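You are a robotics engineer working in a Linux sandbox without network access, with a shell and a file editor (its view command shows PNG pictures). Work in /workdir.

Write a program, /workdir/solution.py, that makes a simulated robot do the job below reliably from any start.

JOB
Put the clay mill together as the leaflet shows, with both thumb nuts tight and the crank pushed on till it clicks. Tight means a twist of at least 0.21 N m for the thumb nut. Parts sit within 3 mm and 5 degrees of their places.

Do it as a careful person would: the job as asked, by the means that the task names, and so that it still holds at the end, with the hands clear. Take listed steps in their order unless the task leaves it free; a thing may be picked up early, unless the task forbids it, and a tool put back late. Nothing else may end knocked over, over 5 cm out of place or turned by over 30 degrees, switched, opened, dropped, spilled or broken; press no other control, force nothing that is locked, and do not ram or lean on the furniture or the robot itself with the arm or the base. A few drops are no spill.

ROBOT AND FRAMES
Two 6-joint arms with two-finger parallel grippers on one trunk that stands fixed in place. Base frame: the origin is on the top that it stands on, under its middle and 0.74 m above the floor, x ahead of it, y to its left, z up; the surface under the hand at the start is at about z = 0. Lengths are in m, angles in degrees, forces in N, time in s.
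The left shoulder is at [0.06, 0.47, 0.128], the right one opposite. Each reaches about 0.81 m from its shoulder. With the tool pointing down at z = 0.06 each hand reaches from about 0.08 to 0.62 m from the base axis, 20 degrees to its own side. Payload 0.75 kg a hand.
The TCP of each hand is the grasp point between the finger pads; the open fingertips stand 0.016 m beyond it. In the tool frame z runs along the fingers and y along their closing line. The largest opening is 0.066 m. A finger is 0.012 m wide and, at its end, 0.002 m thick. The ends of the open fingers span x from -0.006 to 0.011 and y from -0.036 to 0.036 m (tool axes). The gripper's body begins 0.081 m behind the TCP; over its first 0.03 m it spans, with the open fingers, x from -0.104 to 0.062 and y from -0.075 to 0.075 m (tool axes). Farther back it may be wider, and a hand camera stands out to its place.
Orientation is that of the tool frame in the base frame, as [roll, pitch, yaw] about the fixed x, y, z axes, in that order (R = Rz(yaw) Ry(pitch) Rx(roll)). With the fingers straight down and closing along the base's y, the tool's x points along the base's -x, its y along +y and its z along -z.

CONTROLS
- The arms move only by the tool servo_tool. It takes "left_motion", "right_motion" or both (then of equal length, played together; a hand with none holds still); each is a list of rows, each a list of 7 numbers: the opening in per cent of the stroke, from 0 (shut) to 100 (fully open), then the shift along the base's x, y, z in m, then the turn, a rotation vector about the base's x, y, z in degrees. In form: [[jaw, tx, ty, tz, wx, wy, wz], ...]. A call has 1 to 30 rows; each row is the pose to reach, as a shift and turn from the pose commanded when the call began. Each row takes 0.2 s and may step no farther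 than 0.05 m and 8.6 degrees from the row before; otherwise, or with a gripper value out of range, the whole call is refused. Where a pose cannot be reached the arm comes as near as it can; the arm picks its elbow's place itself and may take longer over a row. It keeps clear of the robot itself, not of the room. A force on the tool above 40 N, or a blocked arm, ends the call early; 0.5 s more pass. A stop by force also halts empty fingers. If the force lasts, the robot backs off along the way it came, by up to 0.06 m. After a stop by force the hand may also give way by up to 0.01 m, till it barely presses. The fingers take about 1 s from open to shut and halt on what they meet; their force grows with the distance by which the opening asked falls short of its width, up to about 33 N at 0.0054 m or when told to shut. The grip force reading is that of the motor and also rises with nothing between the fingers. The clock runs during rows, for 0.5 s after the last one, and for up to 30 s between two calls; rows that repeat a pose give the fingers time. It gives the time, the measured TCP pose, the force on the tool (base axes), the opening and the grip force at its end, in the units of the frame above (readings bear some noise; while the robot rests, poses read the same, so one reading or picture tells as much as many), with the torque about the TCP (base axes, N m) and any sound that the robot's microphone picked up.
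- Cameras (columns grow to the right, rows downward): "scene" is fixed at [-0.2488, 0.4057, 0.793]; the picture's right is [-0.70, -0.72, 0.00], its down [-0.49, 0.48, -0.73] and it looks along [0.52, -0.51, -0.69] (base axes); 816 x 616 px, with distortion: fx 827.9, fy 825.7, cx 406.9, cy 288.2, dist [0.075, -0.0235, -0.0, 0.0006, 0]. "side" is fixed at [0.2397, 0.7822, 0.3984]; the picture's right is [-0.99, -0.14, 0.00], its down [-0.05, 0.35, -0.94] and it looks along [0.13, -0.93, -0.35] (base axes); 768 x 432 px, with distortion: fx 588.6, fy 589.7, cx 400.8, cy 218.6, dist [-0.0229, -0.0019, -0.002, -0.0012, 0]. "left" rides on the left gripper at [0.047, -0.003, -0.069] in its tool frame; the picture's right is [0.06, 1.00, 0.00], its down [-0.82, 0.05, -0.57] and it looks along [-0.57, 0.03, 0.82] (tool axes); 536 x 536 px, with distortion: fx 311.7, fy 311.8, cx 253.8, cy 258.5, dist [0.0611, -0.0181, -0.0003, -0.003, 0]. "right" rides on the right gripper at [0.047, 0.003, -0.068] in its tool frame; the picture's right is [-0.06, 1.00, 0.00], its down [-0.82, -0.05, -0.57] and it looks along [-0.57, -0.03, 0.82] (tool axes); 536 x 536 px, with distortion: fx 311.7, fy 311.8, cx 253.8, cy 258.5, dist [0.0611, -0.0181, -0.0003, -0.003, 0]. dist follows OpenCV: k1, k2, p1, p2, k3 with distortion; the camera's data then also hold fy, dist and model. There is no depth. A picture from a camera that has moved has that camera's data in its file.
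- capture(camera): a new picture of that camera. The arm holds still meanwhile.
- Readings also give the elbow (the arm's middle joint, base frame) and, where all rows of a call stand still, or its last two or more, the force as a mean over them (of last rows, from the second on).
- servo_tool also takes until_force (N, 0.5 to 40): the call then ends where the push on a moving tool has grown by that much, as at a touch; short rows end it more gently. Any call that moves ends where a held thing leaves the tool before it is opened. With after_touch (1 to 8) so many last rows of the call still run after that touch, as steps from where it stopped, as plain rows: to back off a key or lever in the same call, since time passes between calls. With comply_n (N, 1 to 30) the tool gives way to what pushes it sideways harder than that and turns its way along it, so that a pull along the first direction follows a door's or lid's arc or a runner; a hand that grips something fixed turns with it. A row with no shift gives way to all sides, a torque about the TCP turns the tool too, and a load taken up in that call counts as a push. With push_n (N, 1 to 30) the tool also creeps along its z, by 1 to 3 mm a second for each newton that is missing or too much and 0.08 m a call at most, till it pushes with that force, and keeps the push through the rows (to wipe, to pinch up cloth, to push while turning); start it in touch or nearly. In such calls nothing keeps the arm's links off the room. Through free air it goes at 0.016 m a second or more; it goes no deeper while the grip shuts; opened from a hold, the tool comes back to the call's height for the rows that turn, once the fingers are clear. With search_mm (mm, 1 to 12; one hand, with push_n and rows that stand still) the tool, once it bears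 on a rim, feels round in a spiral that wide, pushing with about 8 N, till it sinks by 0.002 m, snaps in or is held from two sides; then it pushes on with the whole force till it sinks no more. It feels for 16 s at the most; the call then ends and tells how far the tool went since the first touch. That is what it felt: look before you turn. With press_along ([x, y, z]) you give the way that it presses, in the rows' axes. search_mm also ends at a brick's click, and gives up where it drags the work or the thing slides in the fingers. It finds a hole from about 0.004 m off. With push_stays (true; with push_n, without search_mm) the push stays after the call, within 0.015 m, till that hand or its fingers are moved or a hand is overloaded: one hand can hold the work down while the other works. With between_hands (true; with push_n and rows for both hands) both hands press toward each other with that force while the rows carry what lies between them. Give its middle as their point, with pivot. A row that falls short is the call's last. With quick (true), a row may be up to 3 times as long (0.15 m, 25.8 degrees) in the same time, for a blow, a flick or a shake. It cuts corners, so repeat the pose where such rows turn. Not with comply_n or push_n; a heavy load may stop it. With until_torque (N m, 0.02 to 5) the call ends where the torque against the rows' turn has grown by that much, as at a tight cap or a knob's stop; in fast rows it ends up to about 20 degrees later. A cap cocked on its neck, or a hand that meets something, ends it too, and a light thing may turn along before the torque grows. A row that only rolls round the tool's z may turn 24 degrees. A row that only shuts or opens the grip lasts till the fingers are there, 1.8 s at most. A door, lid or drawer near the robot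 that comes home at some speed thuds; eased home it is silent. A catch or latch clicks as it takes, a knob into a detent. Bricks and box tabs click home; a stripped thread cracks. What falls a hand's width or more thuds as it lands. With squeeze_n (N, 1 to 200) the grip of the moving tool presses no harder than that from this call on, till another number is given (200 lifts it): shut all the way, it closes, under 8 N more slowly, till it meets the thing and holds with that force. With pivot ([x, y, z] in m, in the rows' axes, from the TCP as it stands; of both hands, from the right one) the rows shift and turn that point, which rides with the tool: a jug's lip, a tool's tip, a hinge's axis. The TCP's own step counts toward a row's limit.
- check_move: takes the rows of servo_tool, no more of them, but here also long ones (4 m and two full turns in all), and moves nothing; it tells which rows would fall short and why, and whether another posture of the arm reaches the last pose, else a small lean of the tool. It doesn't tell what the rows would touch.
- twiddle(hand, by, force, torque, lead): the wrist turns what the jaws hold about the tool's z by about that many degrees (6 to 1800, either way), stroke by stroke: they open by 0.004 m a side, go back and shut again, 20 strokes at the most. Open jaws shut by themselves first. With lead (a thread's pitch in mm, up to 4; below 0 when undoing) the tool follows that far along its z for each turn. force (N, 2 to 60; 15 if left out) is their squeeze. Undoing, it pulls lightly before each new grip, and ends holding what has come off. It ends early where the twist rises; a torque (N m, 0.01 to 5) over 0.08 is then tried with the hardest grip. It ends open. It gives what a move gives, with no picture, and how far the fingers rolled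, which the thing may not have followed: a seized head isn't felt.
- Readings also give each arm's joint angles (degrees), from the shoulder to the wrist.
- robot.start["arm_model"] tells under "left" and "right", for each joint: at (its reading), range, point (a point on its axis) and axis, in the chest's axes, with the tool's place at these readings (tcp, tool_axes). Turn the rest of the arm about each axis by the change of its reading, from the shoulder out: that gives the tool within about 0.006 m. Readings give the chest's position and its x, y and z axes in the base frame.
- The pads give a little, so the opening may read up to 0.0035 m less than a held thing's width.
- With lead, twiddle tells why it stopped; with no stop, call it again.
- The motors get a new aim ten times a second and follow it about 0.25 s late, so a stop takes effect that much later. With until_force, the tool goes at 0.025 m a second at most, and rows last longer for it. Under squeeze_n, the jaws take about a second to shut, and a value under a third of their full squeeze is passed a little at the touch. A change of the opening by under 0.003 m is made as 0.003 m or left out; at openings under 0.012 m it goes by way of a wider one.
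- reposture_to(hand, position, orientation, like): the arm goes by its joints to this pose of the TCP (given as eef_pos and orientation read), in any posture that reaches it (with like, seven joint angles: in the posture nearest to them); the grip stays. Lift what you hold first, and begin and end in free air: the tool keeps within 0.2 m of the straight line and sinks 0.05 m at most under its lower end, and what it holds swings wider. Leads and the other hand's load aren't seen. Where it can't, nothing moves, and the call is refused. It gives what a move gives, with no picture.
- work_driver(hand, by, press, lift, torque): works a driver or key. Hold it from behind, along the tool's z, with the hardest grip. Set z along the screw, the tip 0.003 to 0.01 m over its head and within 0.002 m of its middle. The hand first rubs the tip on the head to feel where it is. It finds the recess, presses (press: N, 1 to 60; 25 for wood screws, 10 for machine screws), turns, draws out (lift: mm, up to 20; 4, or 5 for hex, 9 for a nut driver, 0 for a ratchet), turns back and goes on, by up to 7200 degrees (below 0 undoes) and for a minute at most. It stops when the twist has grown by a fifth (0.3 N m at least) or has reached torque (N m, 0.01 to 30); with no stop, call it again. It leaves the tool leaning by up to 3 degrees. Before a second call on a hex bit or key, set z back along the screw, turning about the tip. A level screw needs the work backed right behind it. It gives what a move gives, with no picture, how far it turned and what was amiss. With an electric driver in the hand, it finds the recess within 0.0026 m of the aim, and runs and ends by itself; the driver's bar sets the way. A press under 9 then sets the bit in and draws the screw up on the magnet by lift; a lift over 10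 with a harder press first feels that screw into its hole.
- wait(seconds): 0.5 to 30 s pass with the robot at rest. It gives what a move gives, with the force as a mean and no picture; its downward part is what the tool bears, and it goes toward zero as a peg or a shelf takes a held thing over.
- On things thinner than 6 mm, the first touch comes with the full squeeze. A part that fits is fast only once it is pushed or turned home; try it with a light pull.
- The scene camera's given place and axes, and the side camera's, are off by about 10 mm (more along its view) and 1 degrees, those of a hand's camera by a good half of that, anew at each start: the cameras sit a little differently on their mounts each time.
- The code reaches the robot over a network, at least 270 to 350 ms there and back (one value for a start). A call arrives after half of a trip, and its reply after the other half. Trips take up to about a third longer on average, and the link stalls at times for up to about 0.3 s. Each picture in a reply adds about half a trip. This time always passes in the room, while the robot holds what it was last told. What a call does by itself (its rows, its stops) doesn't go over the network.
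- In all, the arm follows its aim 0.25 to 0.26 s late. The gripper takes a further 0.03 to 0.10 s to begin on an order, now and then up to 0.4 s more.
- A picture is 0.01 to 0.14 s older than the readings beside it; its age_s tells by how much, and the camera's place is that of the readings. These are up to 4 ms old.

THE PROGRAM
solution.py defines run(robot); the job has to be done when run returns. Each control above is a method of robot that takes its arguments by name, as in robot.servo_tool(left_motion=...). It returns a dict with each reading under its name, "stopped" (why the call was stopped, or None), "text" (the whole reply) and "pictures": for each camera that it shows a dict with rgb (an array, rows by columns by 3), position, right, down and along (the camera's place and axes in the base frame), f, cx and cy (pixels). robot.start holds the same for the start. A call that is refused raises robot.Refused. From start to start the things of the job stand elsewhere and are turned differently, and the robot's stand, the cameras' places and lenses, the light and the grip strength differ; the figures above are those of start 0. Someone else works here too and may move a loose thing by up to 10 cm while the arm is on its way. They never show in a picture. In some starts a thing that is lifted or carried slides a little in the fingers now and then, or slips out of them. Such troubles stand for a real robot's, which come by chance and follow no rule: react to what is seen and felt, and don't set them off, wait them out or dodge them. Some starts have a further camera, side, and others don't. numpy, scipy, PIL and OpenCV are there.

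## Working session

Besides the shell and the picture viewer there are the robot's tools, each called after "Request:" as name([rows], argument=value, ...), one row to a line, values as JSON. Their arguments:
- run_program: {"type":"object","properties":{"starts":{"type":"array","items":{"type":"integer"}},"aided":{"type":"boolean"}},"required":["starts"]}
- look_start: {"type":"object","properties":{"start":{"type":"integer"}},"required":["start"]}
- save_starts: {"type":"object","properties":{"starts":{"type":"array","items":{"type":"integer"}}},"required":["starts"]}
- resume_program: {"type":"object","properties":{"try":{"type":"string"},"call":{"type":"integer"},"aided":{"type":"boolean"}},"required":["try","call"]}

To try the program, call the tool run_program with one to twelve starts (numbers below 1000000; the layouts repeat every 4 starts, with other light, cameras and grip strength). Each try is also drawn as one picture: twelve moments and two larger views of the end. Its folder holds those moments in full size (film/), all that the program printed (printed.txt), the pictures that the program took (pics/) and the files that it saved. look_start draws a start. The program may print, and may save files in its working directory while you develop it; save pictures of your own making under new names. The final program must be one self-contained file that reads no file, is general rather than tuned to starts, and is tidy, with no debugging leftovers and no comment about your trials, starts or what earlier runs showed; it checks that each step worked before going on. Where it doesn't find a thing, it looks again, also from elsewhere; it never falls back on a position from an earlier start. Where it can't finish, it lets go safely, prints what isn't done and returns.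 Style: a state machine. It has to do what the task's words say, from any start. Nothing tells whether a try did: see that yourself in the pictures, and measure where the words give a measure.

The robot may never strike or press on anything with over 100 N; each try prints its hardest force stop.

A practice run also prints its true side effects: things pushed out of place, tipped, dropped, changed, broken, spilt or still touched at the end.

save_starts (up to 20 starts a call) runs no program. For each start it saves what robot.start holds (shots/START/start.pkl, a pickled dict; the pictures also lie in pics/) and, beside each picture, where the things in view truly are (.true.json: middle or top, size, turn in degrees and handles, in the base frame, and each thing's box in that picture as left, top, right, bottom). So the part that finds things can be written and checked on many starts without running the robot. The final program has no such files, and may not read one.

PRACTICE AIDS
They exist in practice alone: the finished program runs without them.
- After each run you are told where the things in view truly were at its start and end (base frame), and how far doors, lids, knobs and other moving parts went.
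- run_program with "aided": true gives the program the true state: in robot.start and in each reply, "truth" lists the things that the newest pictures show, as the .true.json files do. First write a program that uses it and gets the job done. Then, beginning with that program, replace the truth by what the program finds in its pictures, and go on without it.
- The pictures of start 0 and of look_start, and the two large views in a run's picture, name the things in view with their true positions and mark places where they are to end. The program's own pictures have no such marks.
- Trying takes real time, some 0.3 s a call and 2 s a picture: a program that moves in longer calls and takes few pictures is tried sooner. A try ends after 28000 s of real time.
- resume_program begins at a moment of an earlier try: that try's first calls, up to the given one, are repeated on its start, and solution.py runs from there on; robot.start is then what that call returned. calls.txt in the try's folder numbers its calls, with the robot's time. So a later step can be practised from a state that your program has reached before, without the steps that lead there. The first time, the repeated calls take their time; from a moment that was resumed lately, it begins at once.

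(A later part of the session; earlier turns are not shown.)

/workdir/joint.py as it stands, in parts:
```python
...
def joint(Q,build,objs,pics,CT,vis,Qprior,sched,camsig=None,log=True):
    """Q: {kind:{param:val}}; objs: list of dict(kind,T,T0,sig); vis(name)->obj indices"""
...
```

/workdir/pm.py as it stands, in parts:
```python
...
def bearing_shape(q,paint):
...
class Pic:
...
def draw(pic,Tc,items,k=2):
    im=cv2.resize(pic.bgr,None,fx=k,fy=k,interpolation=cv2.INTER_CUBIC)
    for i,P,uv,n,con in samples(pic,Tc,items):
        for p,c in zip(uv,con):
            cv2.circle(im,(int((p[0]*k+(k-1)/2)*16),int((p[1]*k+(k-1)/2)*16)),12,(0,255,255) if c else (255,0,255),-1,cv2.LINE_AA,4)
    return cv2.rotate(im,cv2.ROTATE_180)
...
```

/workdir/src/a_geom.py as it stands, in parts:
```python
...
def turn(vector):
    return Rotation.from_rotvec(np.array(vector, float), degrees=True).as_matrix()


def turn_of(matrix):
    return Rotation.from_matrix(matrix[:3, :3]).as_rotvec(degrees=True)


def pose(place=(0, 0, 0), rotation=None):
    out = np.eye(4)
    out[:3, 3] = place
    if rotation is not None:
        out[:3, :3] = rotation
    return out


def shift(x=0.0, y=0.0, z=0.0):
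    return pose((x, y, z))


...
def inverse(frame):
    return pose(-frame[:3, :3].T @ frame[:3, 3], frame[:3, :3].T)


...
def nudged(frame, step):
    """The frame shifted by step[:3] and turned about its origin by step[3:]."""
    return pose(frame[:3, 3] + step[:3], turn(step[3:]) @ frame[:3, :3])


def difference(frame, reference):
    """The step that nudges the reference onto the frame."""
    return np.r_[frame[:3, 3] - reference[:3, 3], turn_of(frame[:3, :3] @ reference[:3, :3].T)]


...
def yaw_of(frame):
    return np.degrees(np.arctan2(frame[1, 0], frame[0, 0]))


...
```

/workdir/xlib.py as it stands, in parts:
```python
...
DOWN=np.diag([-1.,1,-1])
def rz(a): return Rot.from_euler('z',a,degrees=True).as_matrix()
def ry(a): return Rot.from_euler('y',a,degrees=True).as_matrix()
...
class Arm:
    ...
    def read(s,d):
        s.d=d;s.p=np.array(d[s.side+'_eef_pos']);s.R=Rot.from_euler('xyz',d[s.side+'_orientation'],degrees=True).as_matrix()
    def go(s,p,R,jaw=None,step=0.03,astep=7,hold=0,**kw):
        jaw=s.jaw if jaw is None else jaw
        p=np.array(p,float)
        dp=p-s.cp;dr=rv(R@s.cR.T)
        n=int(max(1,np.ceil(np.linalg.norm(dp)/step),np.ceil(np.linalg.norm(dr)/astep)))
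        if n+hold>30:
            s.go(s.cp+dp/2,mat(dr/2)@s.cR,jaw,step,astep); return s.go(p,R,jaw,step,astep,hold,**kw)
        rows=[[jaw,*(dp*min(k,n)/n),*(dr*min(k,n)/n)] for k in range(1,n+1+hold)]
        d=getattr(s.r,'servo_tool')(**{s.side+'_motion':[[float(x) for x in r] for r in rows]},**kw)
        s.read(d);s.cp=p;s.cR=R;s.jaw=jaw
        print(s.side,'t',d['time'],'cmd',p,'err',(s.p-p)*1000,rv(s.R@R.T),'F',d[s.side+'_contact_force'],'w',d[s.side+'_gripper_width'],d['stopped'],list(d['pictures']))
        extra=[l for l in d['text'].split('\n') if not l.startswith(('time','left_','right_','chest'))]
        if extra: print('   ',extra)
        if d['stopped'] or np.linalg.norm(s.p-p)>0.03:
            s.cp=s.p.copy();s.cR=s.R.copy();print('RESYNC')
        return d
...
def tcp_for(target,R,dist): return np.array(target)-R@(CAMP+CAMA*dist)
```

View /workdir/v/a.png

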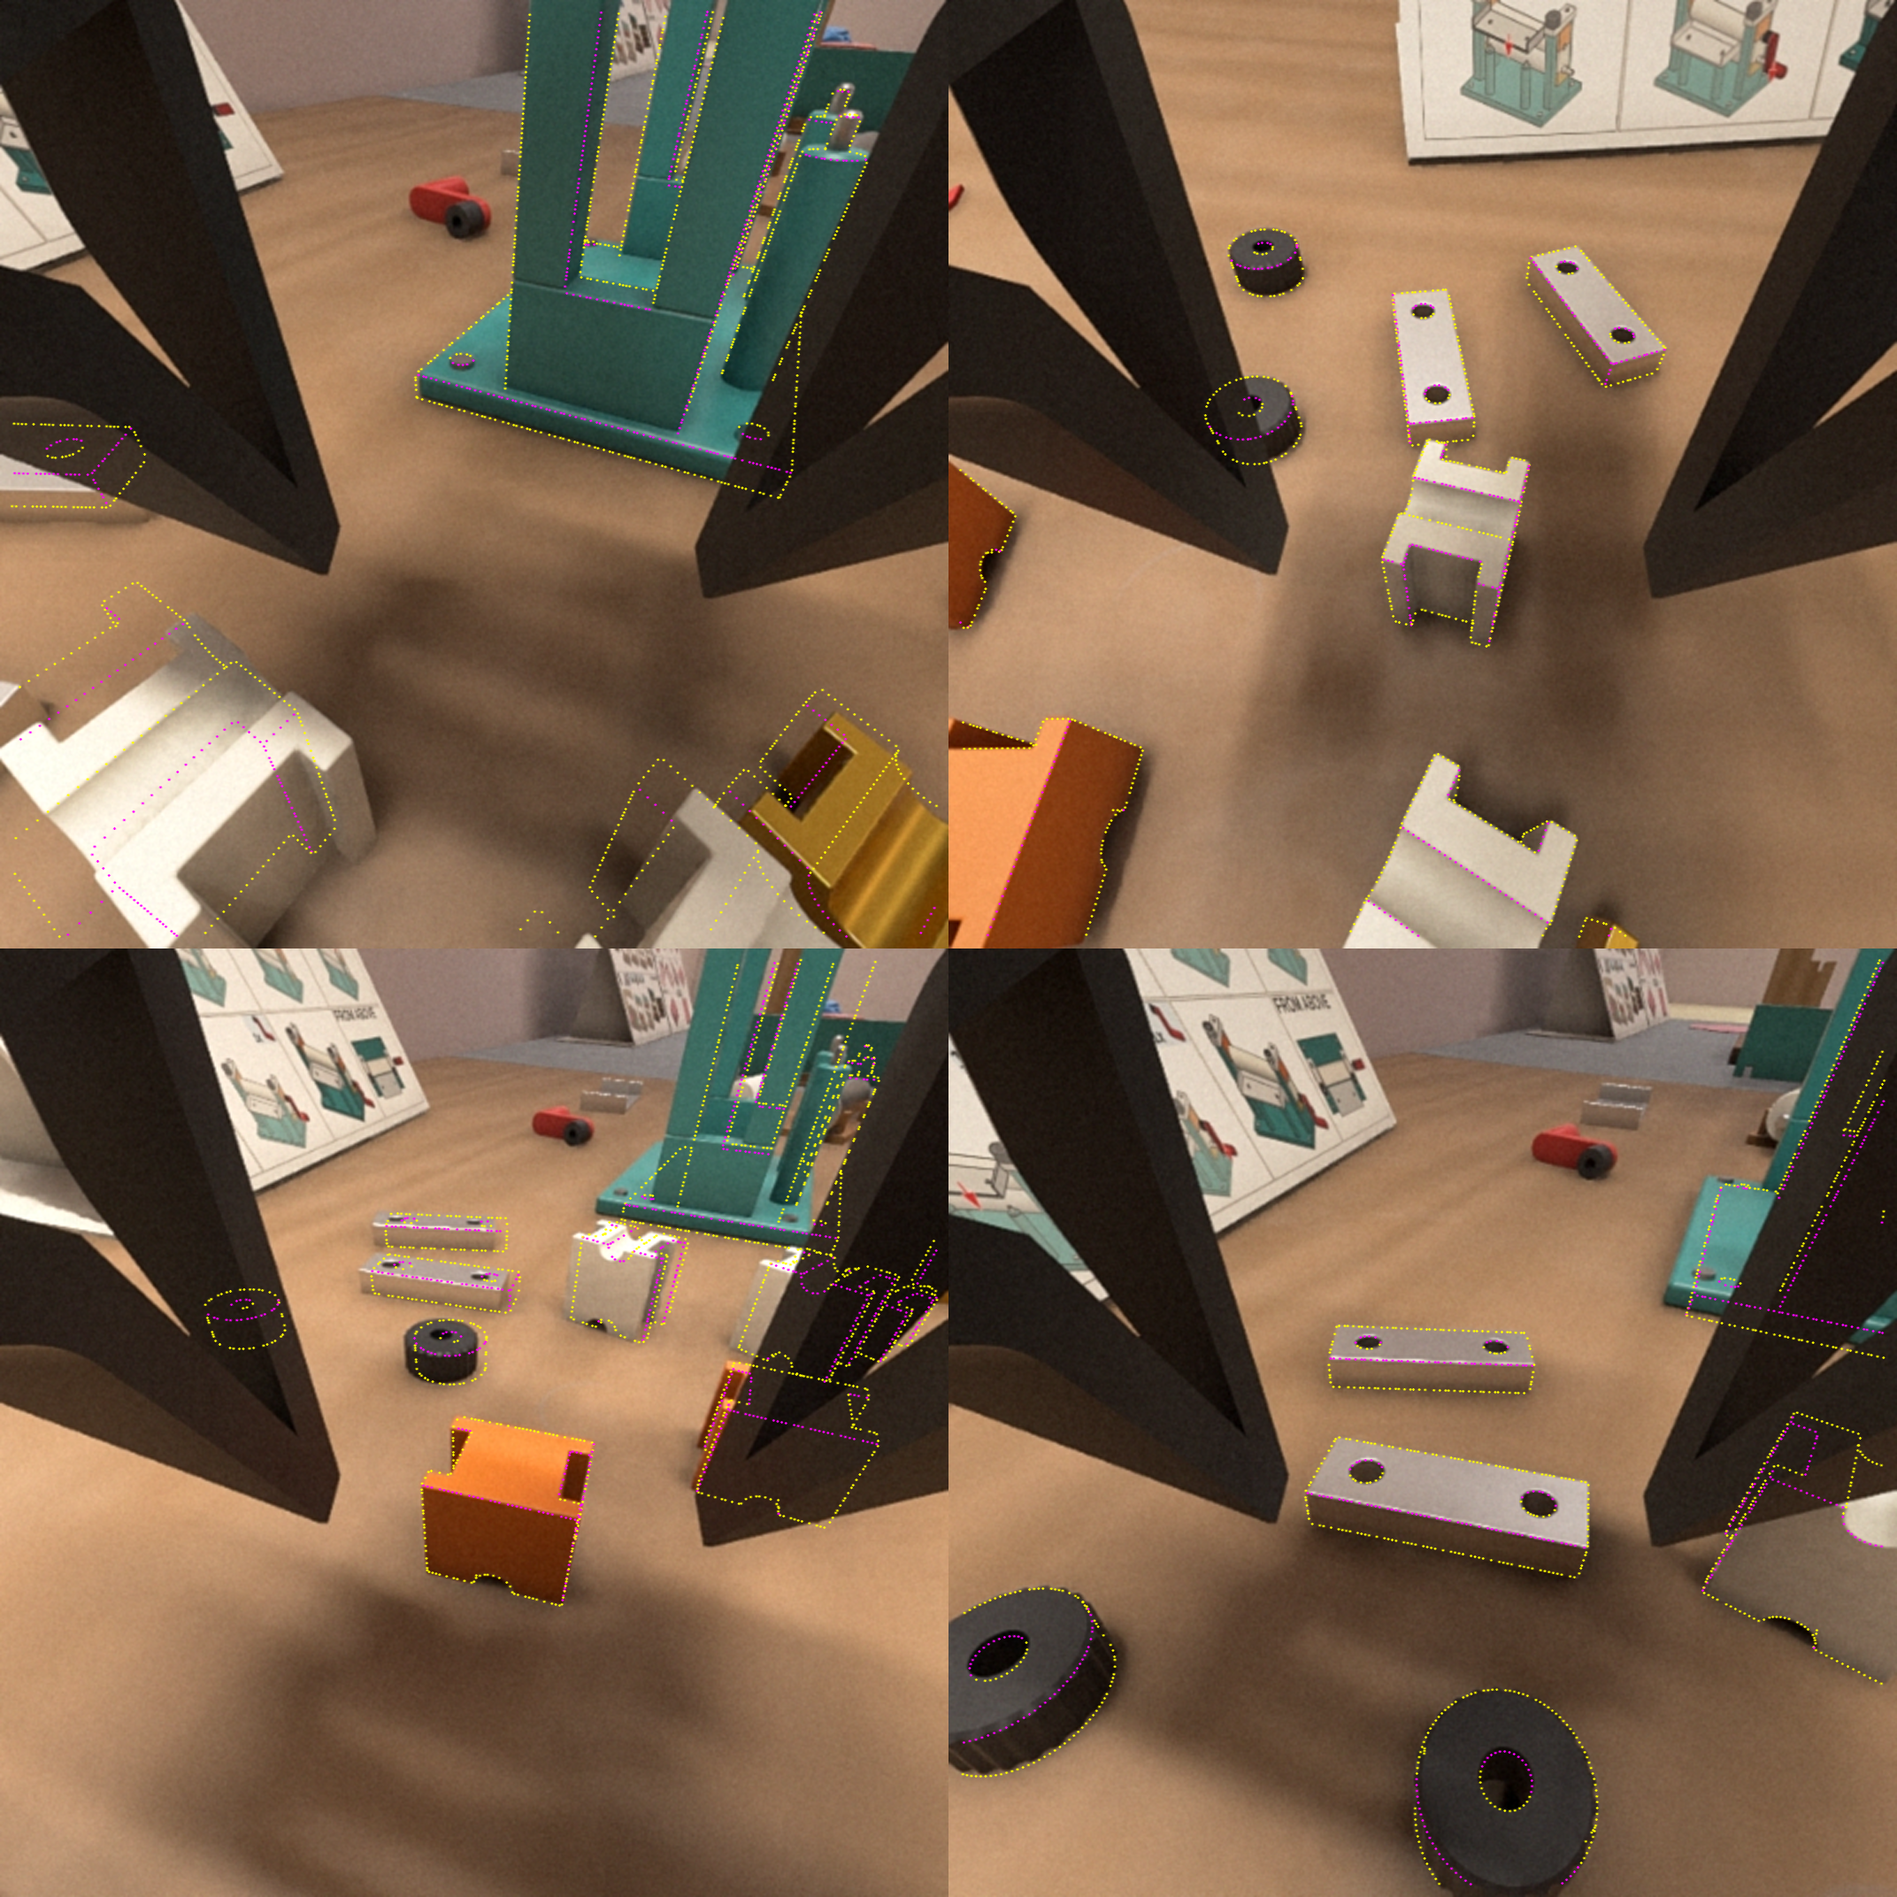

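```bash
cd /workdir; cat > meas4.py <<'E'
from joint import *
Q,CT,objs=pickle.load(open('m3.pkl','rb'))
build=dict(frame=frame_shape,brass=lambda q:bearing_shape(q,'brass'),middle=lambda q:bearing_shape(q,'white'),top=lambda q:bearing_shape(q,'orange'),bar=bar_shape,nut=nut_shape)
k=22/21.07
F=objs[0]['T'];F2=shift(270,-2,0)
for p in Q['frame']: Q['frame'][p]*=k
Q['frame'].update(pr=2.5,tr=1.,pz=12.01,px0=-65.01,px1=65.01,py=95.01);Q['brass'].update(web=12.7)
def vis(n): return [i for i in range(len(objs)) if i!=(2 if int(n[:3])<58 else 1)]
pics={n:Pic('runs/004_start1/pics/'+n) for n in CT}
Pic.dark=0.25
S={k:build[k](Q[k]) for k in Q}
objs[0]['T']=F2
for n in pics:
    if 'right' in n or int(n[:3])>100:
        T=inverse(F)@CT[n];T[:3,3]*=k;CT[n]=F2@T
    else:
        CT[n]=nudged(pics[n].T,np.array([-2,3,4.5,-.2,1.1,1.]))
pr={(k,p):(0,0) for k in Q for p in Q[k]}
joint(Q,build,objs,pics,CT,vis,pr,[(12,8)]*5+[(6,4)]*4+[(4,2)]*3,log=False)
pr={('frame','tr'):(1,0),('frame','pr'):(1,0),('brass','rb'):(0,0),('top','rt'):(0,0)}
joint(Q,build,objs,pics,CT,vis,pr,[(4,2)]*4+[(3,1.2)]*5)
for o in objs[:1]: print(o['kind'],o['T'][:3,3],yaw_of(o['T']))
for n in pics: print(n,difference(CT[n],pics[n].T), (inverse(pics[n].T)@CT[n])[:3,3], turn_of(inverse(pics[n].T)@CT[n]))
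S={k:build[k](Q[k]) for k in Q}
pickle.dump((Q,CT,objs),open('m4.pkl','wb'))
ims=[draw(pics[n],CT[n],[(S[objs[i]['kind']],objs[i]['T']) for i in vis(n)]) for n in ('060_left','019_right')]
cv2.imwrite('v/a.png',np.hstack(ims))
E
export OPENBLAS_NUM_THREADS=1; time python3 meas4.py
```

```text
{'017_right': 0.48, '022_right': 0.35, '014_right': 0.43, '005_right': 0.43, '007_right': 0.33, '120_left': 0.27, '019_right': 0.41, '117_left': 0.26, '055_left': 0.3, '060_left': 0.6, '065_left': 0.24, '070_left': 0.47, '075_left': 0.22, '080_left': 0.42, '085_left': 0.34, '090_left': 0.49, '095_left': 0.34, '099_left': 0.43, '122_left': 0.45}
frame {'px0': -65.08, 'px1': 64.84, 'py': 95.59, 'pz': 10.72, 'pr': 2.5, 'sx0': -52.44, 'sx1': 52.22, 'sy': 82.46, 'sr': 4.49, 'sz': 13.17, 'tx': 22.0, 'ty': 82.58, 'tw': 8.88, 'td': 7.87, 'tz': 142.34, 'sill': 48.62, 'tr': 1.0, 'stud': 163.64, 'pin': 153.02, 'pinr': 3.88, 'gx': -47.22, 'gy': 42.33, 'gr': 8.84, 'gz': 83.53, 'gpz': 92.29, 'gpr': 2.93}
brass {'L': 17.65, 'W': 13.32, 'H': 22.04, 'web': 12.42, 'slot': 8.81, 'rt': 5.32, 'rb': 0.0}
middle {'L': 17.92, 'W': 13.51, 'H': 37.1, 'web': 12.66, 'slot': 8.41, 'rt': 5.39, 'rb': 4.79}
top {'L': 17.81, 'W': 13.55, 'H': 31.43, 'web': 12.71, 'slot': 8.48, 'rt': 0.0, 'rb': 5.16}
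bar {'L': 34.23, 'W': 10.96, 'H': 11.51, 'h': 22.04, 'r': 4.16}
nut {'R': 13.92, 'H': 12.72, 'r': 3.6}
frame [278.74  -7.21   0.  ] 0.17293118585595826
017_right [ 8.11 -6.05  2.61 -2.99  1.51  2.05] [-8.43 -2.94 -5.43] [ 3.12  2.21 -0.88]
022_right [10.09 -3.94  0.42 -2.51  2.04  2.36] [-4.99 -7.46 -6.07] [ 0.62  3.96 -0.04]
014_right [ 7.35 -9.43  2.12 -2.67  1.51  2.49] [-11.93   0.67  -2.16] [ 2.9   0.53 -2.63]
005_right [  3.78 -11.66   1.31  -2.61   0.92   2.91] [-11.46   4.25   1.64] [ 0.73 -0.47 -3.92]
007_right [ 4.37 -8.64  0.66 -2.87  1.35  2.37] [-8.36  4.31  2.37] [ 1.15 -1.02 -3.65]
120_left [-2.46  9.77  2.84  0.59  1.16  0.85] [ 3.16 -2.3  -9.71] [ 1.09  0.44 -1.02]
019_right [ 7.79 -6.9  -2.43 -2.    1.36  2.97] [-8.28 -5.04 -4.5 ] [ 2.23  3.09 -0.4 ]
117_left [0.89 9.18 2.57 0.41 1.25 0.65] [ 1.21 -2.39 -9.2 ] [ 0.44 -0.05 -1.4 ]
055_left [-2.54  2.73  4.76  0.11  1.06  1.05] [ 2.55  0.86 -5.42] [ 1.01  0.75 -0.81]
060_left [2.12 2.35 5.82 0.75 2.56 0.98] [ 2.69  3.67 -4.82] [ 1.67 -0.54 -2.24]
065_left [-2.99  2.54  4.47  0.03  0.84  0.98] [ 2.69  0.28 -5.3 ] [ 0.83  0.63 -0.76]
070_left [2.45 4.89 3.25 0.36 1.25 0.4 ] [ 4.06  0.34 -4.89] [ 0.81 -0.31 -1.05]
075_left [-2.51  2.71  6.53 -0.39  1.21  0.96] [ 2.76  1.89 -6.71] [ 1.22  0.31 -0.98]
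080_left [ 1.53  5.29  4.24 -0.33  0.77  0.54] [ 3.35  0.63 -6.05] [-0.02 -0.11 -0.99]
085_left [-2.73  2.74  4.68 -0.23  0.88  1.19] [ 2.87  0.63 -5.31] [ 0.89  0.55 -1.08]
090_left [-1.04  3.79  2.11 -0.    0.19  2.25] [ 0.45 -0.85 -4.36] [-0.01  1.62 -1.58]
095_left [-2.28  2.8   5.2  -0.3   1.08  0.94] [ 2.88  1.31 -5.49] [ 1.09  0.37 -0.91]
099_left [ 0.96  5.1   3.97 -0.02  0.73  0.6 ] [ 2.76  0.38 -5.91] [ 0.25  0.04 -0.91]
122_left [-3.32  7.3   6.63  0.73  1.15  1.15] [ 3.23 -2.24 -9.63] [ 1.34  0.47 -1.07]
real	0m35.091s
user	0m34.962s
sys	0m0.100s
```

View /workdir/v/a.png

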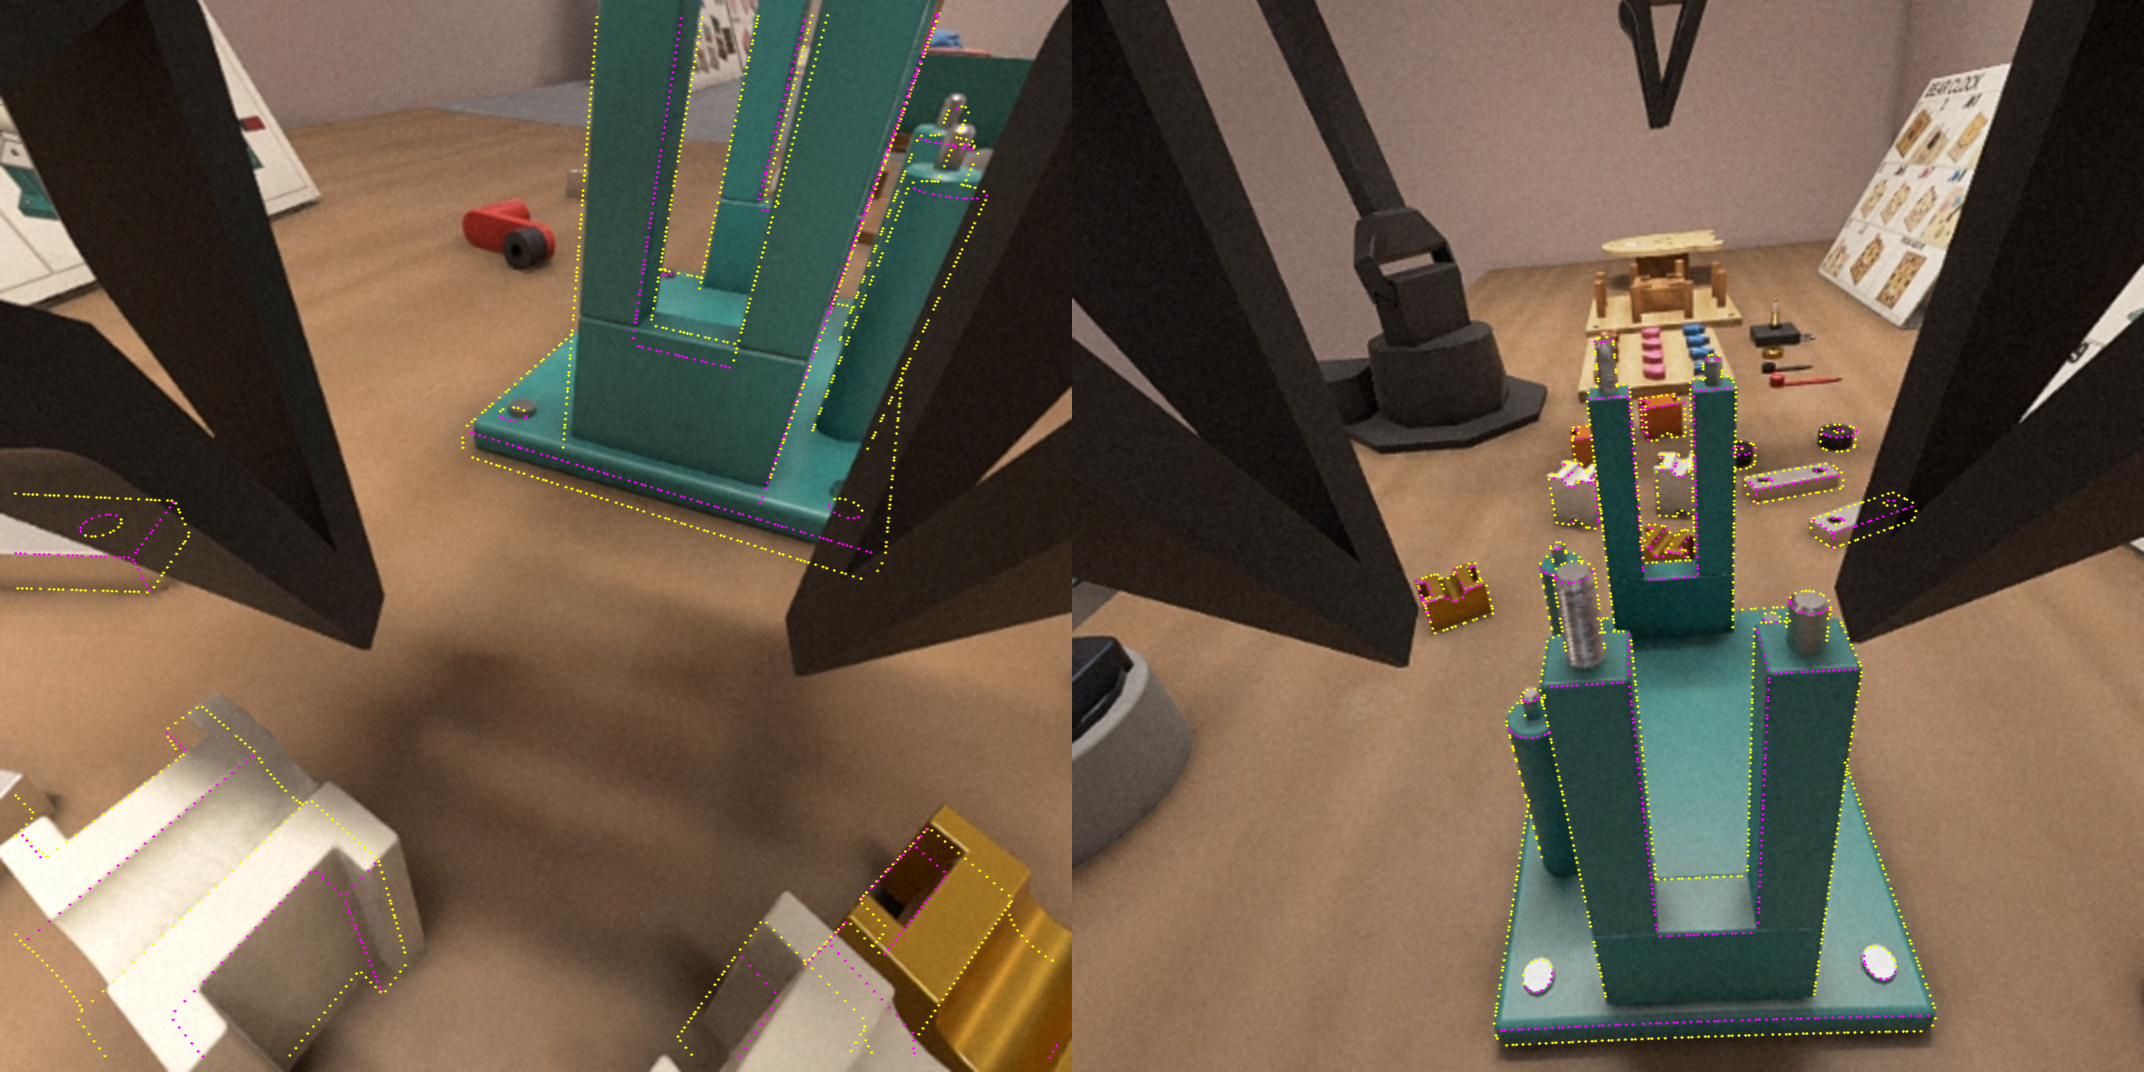

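```bash
cd /workdir; cat > meas5.py <<'E'
from joint import *
Q,CT,objs=pickle.load(open('m4.pkl','rb'))
build=dict(frame=frame_shape,brass=lambda q:bearing_shape(q,'brass'),middle=lambda q:bearing_shape(q,'white'),top=lambda q:bearing_shape(q,'orange'),bar=bar_shape,nut=nut_shape)
def vis(n): return [i for i in range(len(objs)) if i!=(2 if int(n[:3])<58 else 1)]
pics={n:Pic('runs/004_start1/pics/'+n) for n in CT}
Pic.dark=0.25
S={k:build[k](Q[k]) for k in Q}
L=[n for n in CT if 'left' in n and int(n[:3])<100]
for n in L: CT[n]=pics[n].T@pose([2.8,.6,-5.5],turn([.5,.1,-1]))
pr={(k,p):(0,0) for k in Q for p in Q[k]}
lp={n:pics[n] for n in L}
joint(Q,build,objs,lp,CT,lambda n:vis(n)[1:],pr,[(12,8)]*4+[(6,4)]*3+[(4,2)]*3,log=True)
for n in lp: print(n,difference(CT[n],pics[n].T), (inverse(pics[n].T)@CT[n])[:3,3], turn_of(inverse(pics[n].T)@CT[n]))
F=objs[0]['T'];objs[0]['sig']=[99,99,99,1e-3,1e-3,9]
cs={n:(CT[n],[.01]*3+[.002]*3) for n in L}
joint(Q,build,objs,lp,CT,lambda n:[0],pr,[(16,10)]*8+[(6,4)]*3+[(4,2)]*3,cs,log=False)
print(objs[0]['T'][:3,3],yaw_of(objs[0]['T']))
for n in pics:
    if n not in L: CT[n]=objs[0]['T']@inverse(F)@CT[n]
pr={('frame','tr'):(1,0),('frame','pr'):(1,0),('frame','tz'):(1,0),('brass','rb'):(0,0),('top','rt'):(0,0)}
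joint(Q,build,objs,pics,CT,vis,pr,[(4,2)]*5+[(3,1.2)]*5)
for o in objs[:1]: print(o['kind'],o['T'][:3,3],yaw_of(o['T']))
for n in pics: print(n,difference(CT[n],pics[n].T), (inverse(pics[n].T)@CT[n])[:3,3], turn_of(inverse(pics[n].T)@CT[n]))
S={k:build[k](Q[k]) for k in Q}
pickle.dump((Q,CT,objs),open('m5.pkl','wb'))
ims=[draw(pics[n],CT[n],[(S[objs[i]['kind']],objs[i]['T']) for i in vis(n)]) for n in ('060_left','070_left')]
cv2.imwrite('v/a.png',np.hstack(ims))
E
export OPENBLAS_NUM_THREADS=1; time python3 meas5.py
```

```text
{'055_left': 0.31, '060_left': 0.34, '065_left': 0.23, '070_left': 0.35, '075_left': 0.26, '080_left': 0.41, '085_left': 0.37, '090_left': 0.46, '095_left': 0.38, '099_left': 0.43}
frame {'px0': -65.08, 'px1': 64.84, 'py': 95.59, 'pz': 10.72, 'pr': 2.5, 'sx0': -52.44, 'sx1': 52.22, 'sy': 82.46, 'sr': 4.49, 'sz': 13.17, 'tx': 22.0, 'ty': 82.58, 'tw': 8.88, 'td': 7.87, 'tz': 142.34, 'sill': 48.62, 'tr': 1.0, 'stud': 163.64, 'pin': 153.02, 'pinr': 3.88, 'gx': -47.22, 'gy': 42.33, 'gr': 8.84, 'gz': 83.53, 'gpz': 92.29, 'gpr': 2.93}
brass {'L': 17.65, 'W': 13.32, 'H': 22.04, 'web': 12.42, 'slot': 8.81, 'rt': 5.32, 'rb': 0.0}
middle {'L': 17.92, 'W': 13.51, 'H': 37.1, 'web': 12.66, 'slot': 8.41, 'rt': 5.39, 'rb': 4.79}
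top {'L': 17.81, 'W': 13.55, 'H': 31.43, 'web': 12.71, 'slot': 8.48, 'rt': 0.0, 'rb': 5.16}
bar {'L': 34.23, 'W': 10.96, 'H': 11.51, 'h': 22.04, 'r': 4.16}
nut {'R': 13.92, 'H': 12.72, 'r': 3.6}
055_left [-2.74  2.49  4.44  0.23  0.98  1.03] [ 2.33  0.5  -5.27] [ 0.94  0.83 -0.72]
060_left [2.02 6.03 3.04 0.22 1.3  0.5 ] [ 4.13 -0.63 -5.68] [ 0.7  -0.32 -1.18]
065_left [-3.    2.5   4.53  0.02  0.85  0.99] [ 2.66  0.31 -5.36] [ 0.84  0.64 -0.77]
070_left [ 1.87  5.61  2.89 -0.03  1.15  0.67] [ 3.83 -0.5  -5.33] [ 0.4  -0.16 -1.26]
075_left [-2.56  2.74  6.39 -0.42  1.19  0.95] [ 2.79  1.77 -6.62] [ 1.2   0.27 -0.99]
080_left [ 1.33  5.01  3.69 -0.47  0.84  0.74] [ 3.07  0.31 -5.57] [-0.12 -0.05 -1.21]
085_left [-2.71  2.83  4.75 -0.26  0.88  1.19] [ 2.96  0.7  -5.36] [ 0.89  0.53 -1.1 ]
090_left [ 1.2   5.48  3.39 -0.13  1.1   0.99] [ 3.13 -0.23 -5.75] [ 0.27  0.09 -1.46]
095_left [-2.33  2.78  5.16 -0.3   1.08  0.98] [ 2.86  1.24 -5.48] [ 1.08  0.38 -0.95]
099_left [ 1.29  5.48  3.12 -0.41  1.1   0.82] [ 3.24 -0.4  -5.54] [ 0.03 -0.12 -1.42]
[277.31  -9.14   1.38] 1.9700537574001131
{'017_right': 0.52, '022_right': 0.45, '014_right': 0.52, '005_right': 0.47, '007_right': 0.53, '120_left': 0.43, '019_right': 0.44, '117_left': 0.46, '055_left': 0.34, '060_left': 0.39, '065_left': 0.25, '070_left': 0.35, '075_left': 0.24, '080_left': 0.4, '085_left': 0.3, '090_left': 0.35, '095_left': 0.29, '099_left': 0.36, '122_left': 0.6}
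frame {'px0': -64.99, 'px1': 65.48, 'py': 94.7, 'pz': 10.55, 'pr': 2.5, 'sx0': -51.25, 'sx1': 51.18, 'sy': 82.44, 'sr': 5.15, 'sz': 14.57, 'tx': 22.03, 'ty': 82.29, 'tw': 8.64, 'td': 7.97, 'tz': 142.34, 'sill': 49.08, 'tr': 1.0, 'stud': 163.46, 'pin': 152.76, 'pinr': 3.74, 'gx': -47.24, 'gy': 42.26, 'gr': 9.76, 'gz': 83.97, 'gpz': 92.71, 'gpr': 2.38}
brass {'L': 17.86, 'W': 13.27, 'H': 21.77, 'web': 12.53, 'slot': 8.52, 'rt': 5.57, 'rb': 0.0}
middle {'L': 17.91, 'W': 13.48, 'H': 37.43, 'web': 12.62, 'slot': 8.45, 'rt': 5.37, 'rb': 5.11}
top {'L': 17.82, 'W': 13.53, 'H': 31.51, 'web': 12.7, 'slot': 8.51, 'rt': 0.0, 'rb': 5.17}
bar {'L': 34.01, 'W': 11.04, 'H': 11.43, 'h': 21.94, 'r': 4.15}
nut {'R': 13.94, 'H': 12.7, 'r': 4.18}
frame [276.91  -8.83   0.74] 1.6407434417931739
017_right [ 21.78 -12.22   1.51  -2.46   2.41   3.37] [-22.5   -7.72  -7.76] [ 2.68  3.73 -1.45]
022_right [22.95 -7.53  1.92 -2.49  2.37  3.71] [-12.28 -15.52 -13.98] [ 0.43  4.94 -1.  ]
014_right [ 19.55 -15.76   5.19  -2.9    2.     3.72] [-24.69   6.6   -1.95] [ 3.43  1.34 -3.57]
005_right [  9.19 -20.16   1.77  -2.95   0.28   4.58] [-19.64   9.23   4.78] [ 0.04  0.24 -5.45]
007_right [ 14.12 -19.31   0.63  -2.25   1.44   4.6 ] [-18.42  12.69   8.49] [ 1.25  0.77 -5.11]
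120_left [ 6.23 -0.4   1.85  0.72  1.77  1.74] [4.93 3.66 2.18] [ 1.5   0.99 -1.86]
019_right [ 21.63 -12.36   0.19  -2.03   2.13   4.17] [-22.25  -4.57 -10.25] [ 2.36  4.52 -0.36]
117_left [4.39 2.5  0.64 0.04 1.57 2.14] [ 4.47 -0.41 -2.4 ] [ 0.01  1.05 -2.44]
055_left [-2.57  2.7   4.53  0.22  1.06  0.99] [ 2.53  0.7  -5.24] [ 1.01  0.79 -0.7 ]
060_left [1.99 5.51 3.33 0.53 1.29 0.64] [ 3.89 -0.12 -5.51] [ 0.97 -0.12 -1.17]
065_left [-2.78  2.54  4.73  0.01  0.93  1.01] [ 2.68  0.61 -5.39] [ 0.92  0.64 -0.79]
070_left [2.4  5.5  3.24 0.04 1.35 0.57] [ 4.26 -0.03 -5.32] [ 0.55 -0.33 -1.32]
075_left [-2.48  2.69  6.57 -0.38  1.22  0.95] [ 2.74  1.93 -6.73] [ 1.22  0.31 -0.96]
080_left [ 1.96  5.39  3.78 -0.56  1.04  0.61] [ 3.79  0.33 -5.71] [-0.13 -0.28 -1.29]
085_left [-2.69  2.76  4.59 -0.22  0.9   1.13] [ 2.89  0.62 -5.21] [ 0.91  0.52 -1.02]
090_left [ 1.73  5.49  3.63 -0.08  1.31  0.84] [ 3.61  0.09 -5.77] [ 0.41 -0.13 -1.49]
095_left [-2.12  2.69  5.35 -0.27  1.16  0.96] [ 2.75  1.52 -5.52] [ 1.17  0.41 -0.91]
099_left [ 1.81  5.52  3.9  -0.23  1.23  0.64] [ 3.71  0.31 -5.93] [ 0.25 -0.28 -1.35]
122_left [ 3.69 -1.57  6.18  1.04  1.45  2.24] [ 1.28  6.65 -2.91] [ 1.77  1.12 -1.95]
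real	0m31.997s
user	0m31.876s
sys	0m0.100s
```

View /workdir/v/a.png

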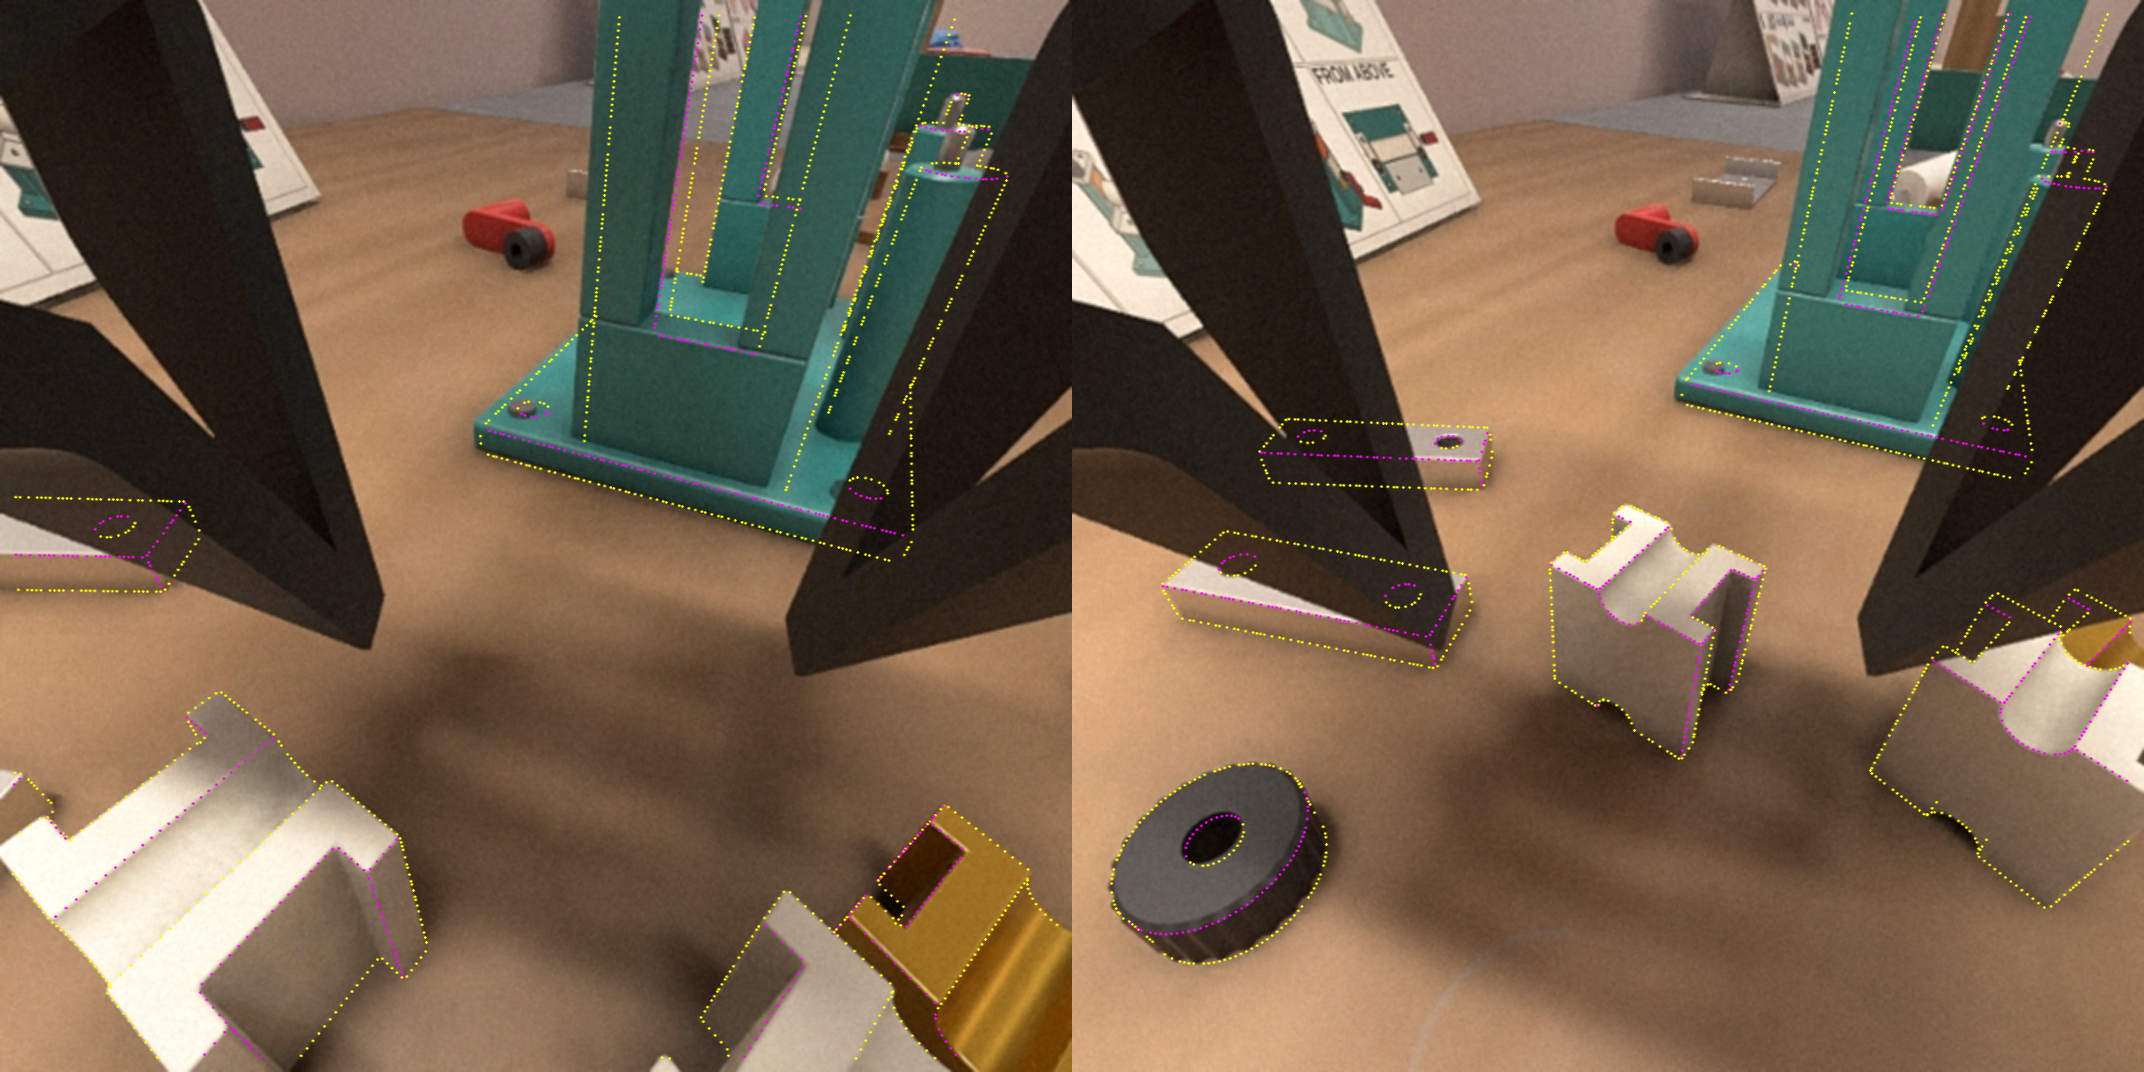

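```bash
cd /workdir; cat > meas6.py <<'E'
from joint import *
Q4,CT4,objs4=pickle.load(open('m4.pkl','rb'))
Q,CT,objs=pickle.load(open('m5.pkl','rb'))
Q['frame']=Q4['frame']
build=dict(frame=frame_shape,brass=lambda q:bearing_shape(q,'brass'),middle=lambda q:bearing_shape(q,'white'),top=lambda q:bearing_shape(q,'orange'),bar=bar_shape,nut=nut_shape)
def vis(n): return [i for i in range(len(objs)) if i!=(2 if int(n[:3])<58 else 1)]
pics={n:Pic('runs/004_start1/pics/'+n) for n in CT}
Pic.dark=0.25
L=[n for n in CT if 'left' in n and int(n[:3])<100]
objs[0]['T']=shift(280,-9,0)
for n in pics:
    if n not in L: CT[n]=objs[0]['T']@inverse(objs4[0]['T'])@CT4[n]
pr={(k,p):(0,0) for k in Q for p in Q[k]}
joint(Q,build,objs,pics,CT,vis,pr,[(6,4)]*5+[(4,2)]*3,log=False)
pr={('frame','tr'):(1,0),('frame','pr'):(1,0),('frame','tz'):(1,0),('brass','rb'):(0,0),('top','rt'):(0,0)}
joint(Q,build,objs,pics,CT,vis,pr,[(4,2)]*5+[(3,1.2)]*8)
for o in objs[:1]: print(o['kind'],o['T'][:3,3],yaw_of(o['T']))
for n in pics: print(n,difference(CT[n],pics[n].T), (inverse(pics[n].T)@CT[n])[:3,3], turn_of(inverse(pics[n].T)@CT[n]))
S={k:build[k](Q[k]) for k in Q}
pickle.dump((Q,CT,objs),open('m6.pkl','wb'))
ims=[draw(pics[n],CT[n],[(S[objs[i]['kind']],objs[i]['T']) for i in vis(n)]) for n in ('060_left','070_left')]
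cv2.imwrite('v/a.png',np.hstack(ims))
E
export OPENBLAS_NUM_THREADS=1; time python3 meas6.py
```

```text
{'017_right': 0.32, '022_right': 0.3, '014_right': 0.34, '005_right': 0.3, '007_right': 0.27, '120_left': 0.27, '019_right': 0.29, '117_left': 0.32, '055_left': 0.26, '060_left': 0.34, '065_left': 0.19, '070_left': 0.31, '075_left': 0.25, '080_left': 0.36, '085_left': 0.29, '090_left': 0.37, '095_left': 0.29, '099_left': 0.33, '122_left': 0.29}
frame {'px0': -64.36, 'px1': 64.71, 'py': 94.86, 'pz': 11.5, 'pr': 2.5, 'sx0': -51.88, 'sx1': 52.12, 'sy': 81.99, 'sr': 4.47, 'sz': 14.04, 'tx': 21.97, 'ty': 82.17, 'tw': 8.88, 'td': 7.81, 'tz': 142.34, 'sill': 49.44, 'tr': 1.0, 'stud': 163.42, 'pin': 152.97, 'pinr': 3.89, 'gx': -47.01, 'gy': 42.05, 'gr': 8.74, 'gz': 83.72, 'gpz': 92.48, 'gpr': 2.96}
brass {'L': 17.79, 'W': 13.37, 'H': 21.38, 'web': 12.49, 'slot': 8.61, 'rt': 5.51, 'rb': 0.0}
middle {'L': 17.88, 'W': 13.47, 'H': 37.4, 'web': 12.6, 'slot': 8.45, 'rt': 5.36, 'rb': 5.12}
top {'L': 17.79, 'W': 13.52, 'H': 31.43, 'web': 12.69, 'slot': 8.47, 'rt': 0.0, 'rb': 5.17}
bar {'L': 34.08, 'W': 11.03, 'H': 11.45, 'h': 21.98, 'r': 4.16}
nut {'R': 13.96, 'H': 12.61, 'r': 4.23}
frame [279.72 -10.12  -0.08] -0.10673992412680494
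017_right [ 9.61 -9.59  1.29 -2.61  1.62  2.07] [-10.19  -6.49  -6.33] [ 2.75  2.34 -0.83]
022_right [10.36 -7.03 -0.41 -2.42  2.06  2.13] [ -3.19 -10.01  -6.82] [0.53 3.79 0.12]
014_right [  7.62 -11.1    1.11  -2.72   1.38   2.08] [-13.38  -0.63  -1.82] [ 2.83  0.19 -2.35]
005_right [ 5.32 -8.82 -0.57 -3.39  0.81  1.87] [-8.5   4.31  3.94] [ 0.59 -1.71 -3.51]
007_right [  5.1  -10.12  -0.54  -3.11   1.14   1.95] [-9.78  4.28  3.83] [ 0.93 -1.44 -3.44]
120_left [-0.41  6.53  2.4   0.55  1.09  0.62] [ 3.12 -0.73 -6.19] [ 1.03  0.25 -0.86]
019_right [ 7.98 -9.43 -2.91 -1.88  1.3   2.78] [-8.64 -6.73 -6.42] [ 2.1   2.9  -0.36]
117_left [2.9  5.36 2.43 0.44 1.17 0.36] [ 3.03 -0.44 -5.8 ] [ 0.48 -0.25 -1.19]
055_left [-2.93  2.99  4.13  0.21  0.94  0.88] [ 2.84  0.18 -5.15] [ 0.9   0.72 -0.61]
060_left [1.69 5.74 3.09 0.37 1.14 0.75] [ 3.71 -0.52 -5.6 ] [ 0.76  0.01 -1.2 ]
065_left [-2.88  2.63  4.62 -0.01  0.89  0.99] [ 2.77  0.47 -5.35] [ 0.88  0.62 -0.79]
070_left [1.59 5.39 3.06 0.02 1.13 0.79] [ 3.48 -0.33 -5.36] [ 0.44 -0.04 -1.31]
075_left [-2.5   2.71  6.36 -0.41  1.19  0.96] [ 2.76  1.8  -6.57] [ 1.2   0.29 -1.  ]
080_left [ 1.66  5.17  3.67 -0.53  0.96  0.69] [ 3.43  0.29 -5.57] [-0.13 -0.16 -1.28]
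085_left [-2.83  3.02  4.64 -0.3   0.87  1.08] [ 3.15  0.55 -5.33] [ 0.88  0.43 -1.03]
090_left [ 1.73  5.76  3.58 -0.15  1.29  0.76] [ 3.72 -0.09 -5.93] [ 0.34 -0.21 -1.45]
095_left [-2.27  2.78  5.21 -0.29  1.11  0.95] [ 2.85  1.32 -5.49] [ 1.11  0.38 -0.92]
099_left [ 1.41  5.47  3.56 -0.28  1.08  0.68] [ 3.34 -0.02 -5.79] [ 0.15 -0.17 -1.29]
122_left [-0.36  4.72  4.56  0.5   1.04  0.58] [ 3.27 -0.19 -5.7 ] [ 1.1   0.07 -0.66]
real	0m40.633s
user	0m40.514s
sys	0m0.072s
```

```bash
cd /workdir; python3 - <<'E'
s=open('xlib.py').read()
s=s.replace("""        if extra: print('   ',extra)""","""        extra=[l for l in extra if 'allow a turn' not in l and 'so far' not in l]
        if extra: print('   ',extra)""")
s+='''
class Log:
    def __init__(s,r):
        s.r=r;s.start=r.start;s.Refused=r.Refused;s.log=[('start',{},{k:v for k,v in r.start.items() if k!='pictures'},None)];s.n=0
    def __getattr__(s,name):
        def f(**kw):
            d=getattr(s.r,name)(**kw);fn=None
            if name=='capture': fn=sorted(x for x in os.listdir('pics') if x.endswith('.png'))[-1][:-4]
            s.log.append((name,kw,{k:v for k,v in d.items() if k!='pictures'},fn))
            pickle.dump(s.log,open('log.pkl','wb'))
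            return d
        return f
'''
open('xlib.py','w').write(s)
E
cat > ex3.py <<'E'
def run(robot):
    robot=Log(robot)
    L=Arm(robot,'left');Rr=Arm(robot,'right')
    for A,p in ((L,[0.42,0.42,0.12]),(Rr,[0.42,-0.48,0.12])):
        A.go(p,DOWN)
        for j in (100,75,50,25,0):
            A.go(p,DOWN,j,hold=5);robot.capture(camera=A.side)
        A.go([p[0],p[1],0.25],DOWN,100)
    Rr.go([0.37,-0.05,0.22],DOWN,60)
    R=rz(-90)@ry(-55)@DOWN
    L.go([0.37,0.25,0.25],R)
    L.go(tcp_for([0.37,-0.05,0.29],R,0.24),R)
    for yaw in (0,45,90,135,180):
        Rr.go([0.37,-0.05,0.22],rz(yaw)@DOWN,hold=2);robot.capture(camera='left')
    for yaw in (180,90,0):
        Rr.go([0.37,-0.05,0.27],rz(yaw)@DOWN,hold=2);robot.capture(camera='left')
    L.go([0.3,0.35,0.25],DOWN)
    p=np.array([0.27,-0.09,0.20])
    Rr.go(p,DOWN,45,hold=3);robot.capture(camera='right')
    for ax in range(3):
        for st in (0.5,0.5,0.5,1,1,1,1,-0.5,-0.5,-1,-1,-1,-1,-1,-2,-2,3):
            p[ax]+=st/1000
            Rr.go(p.copy(),DOWN,hold=1);robot.capture(camera='right')
    for k in range(3):
        d=robot.wait(seconds=1.0);print(d['right_eef_pos'],d['right_contact_force'])
E
cat xlib.py ex3.py > solution.py
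```

```text
(no output)
```

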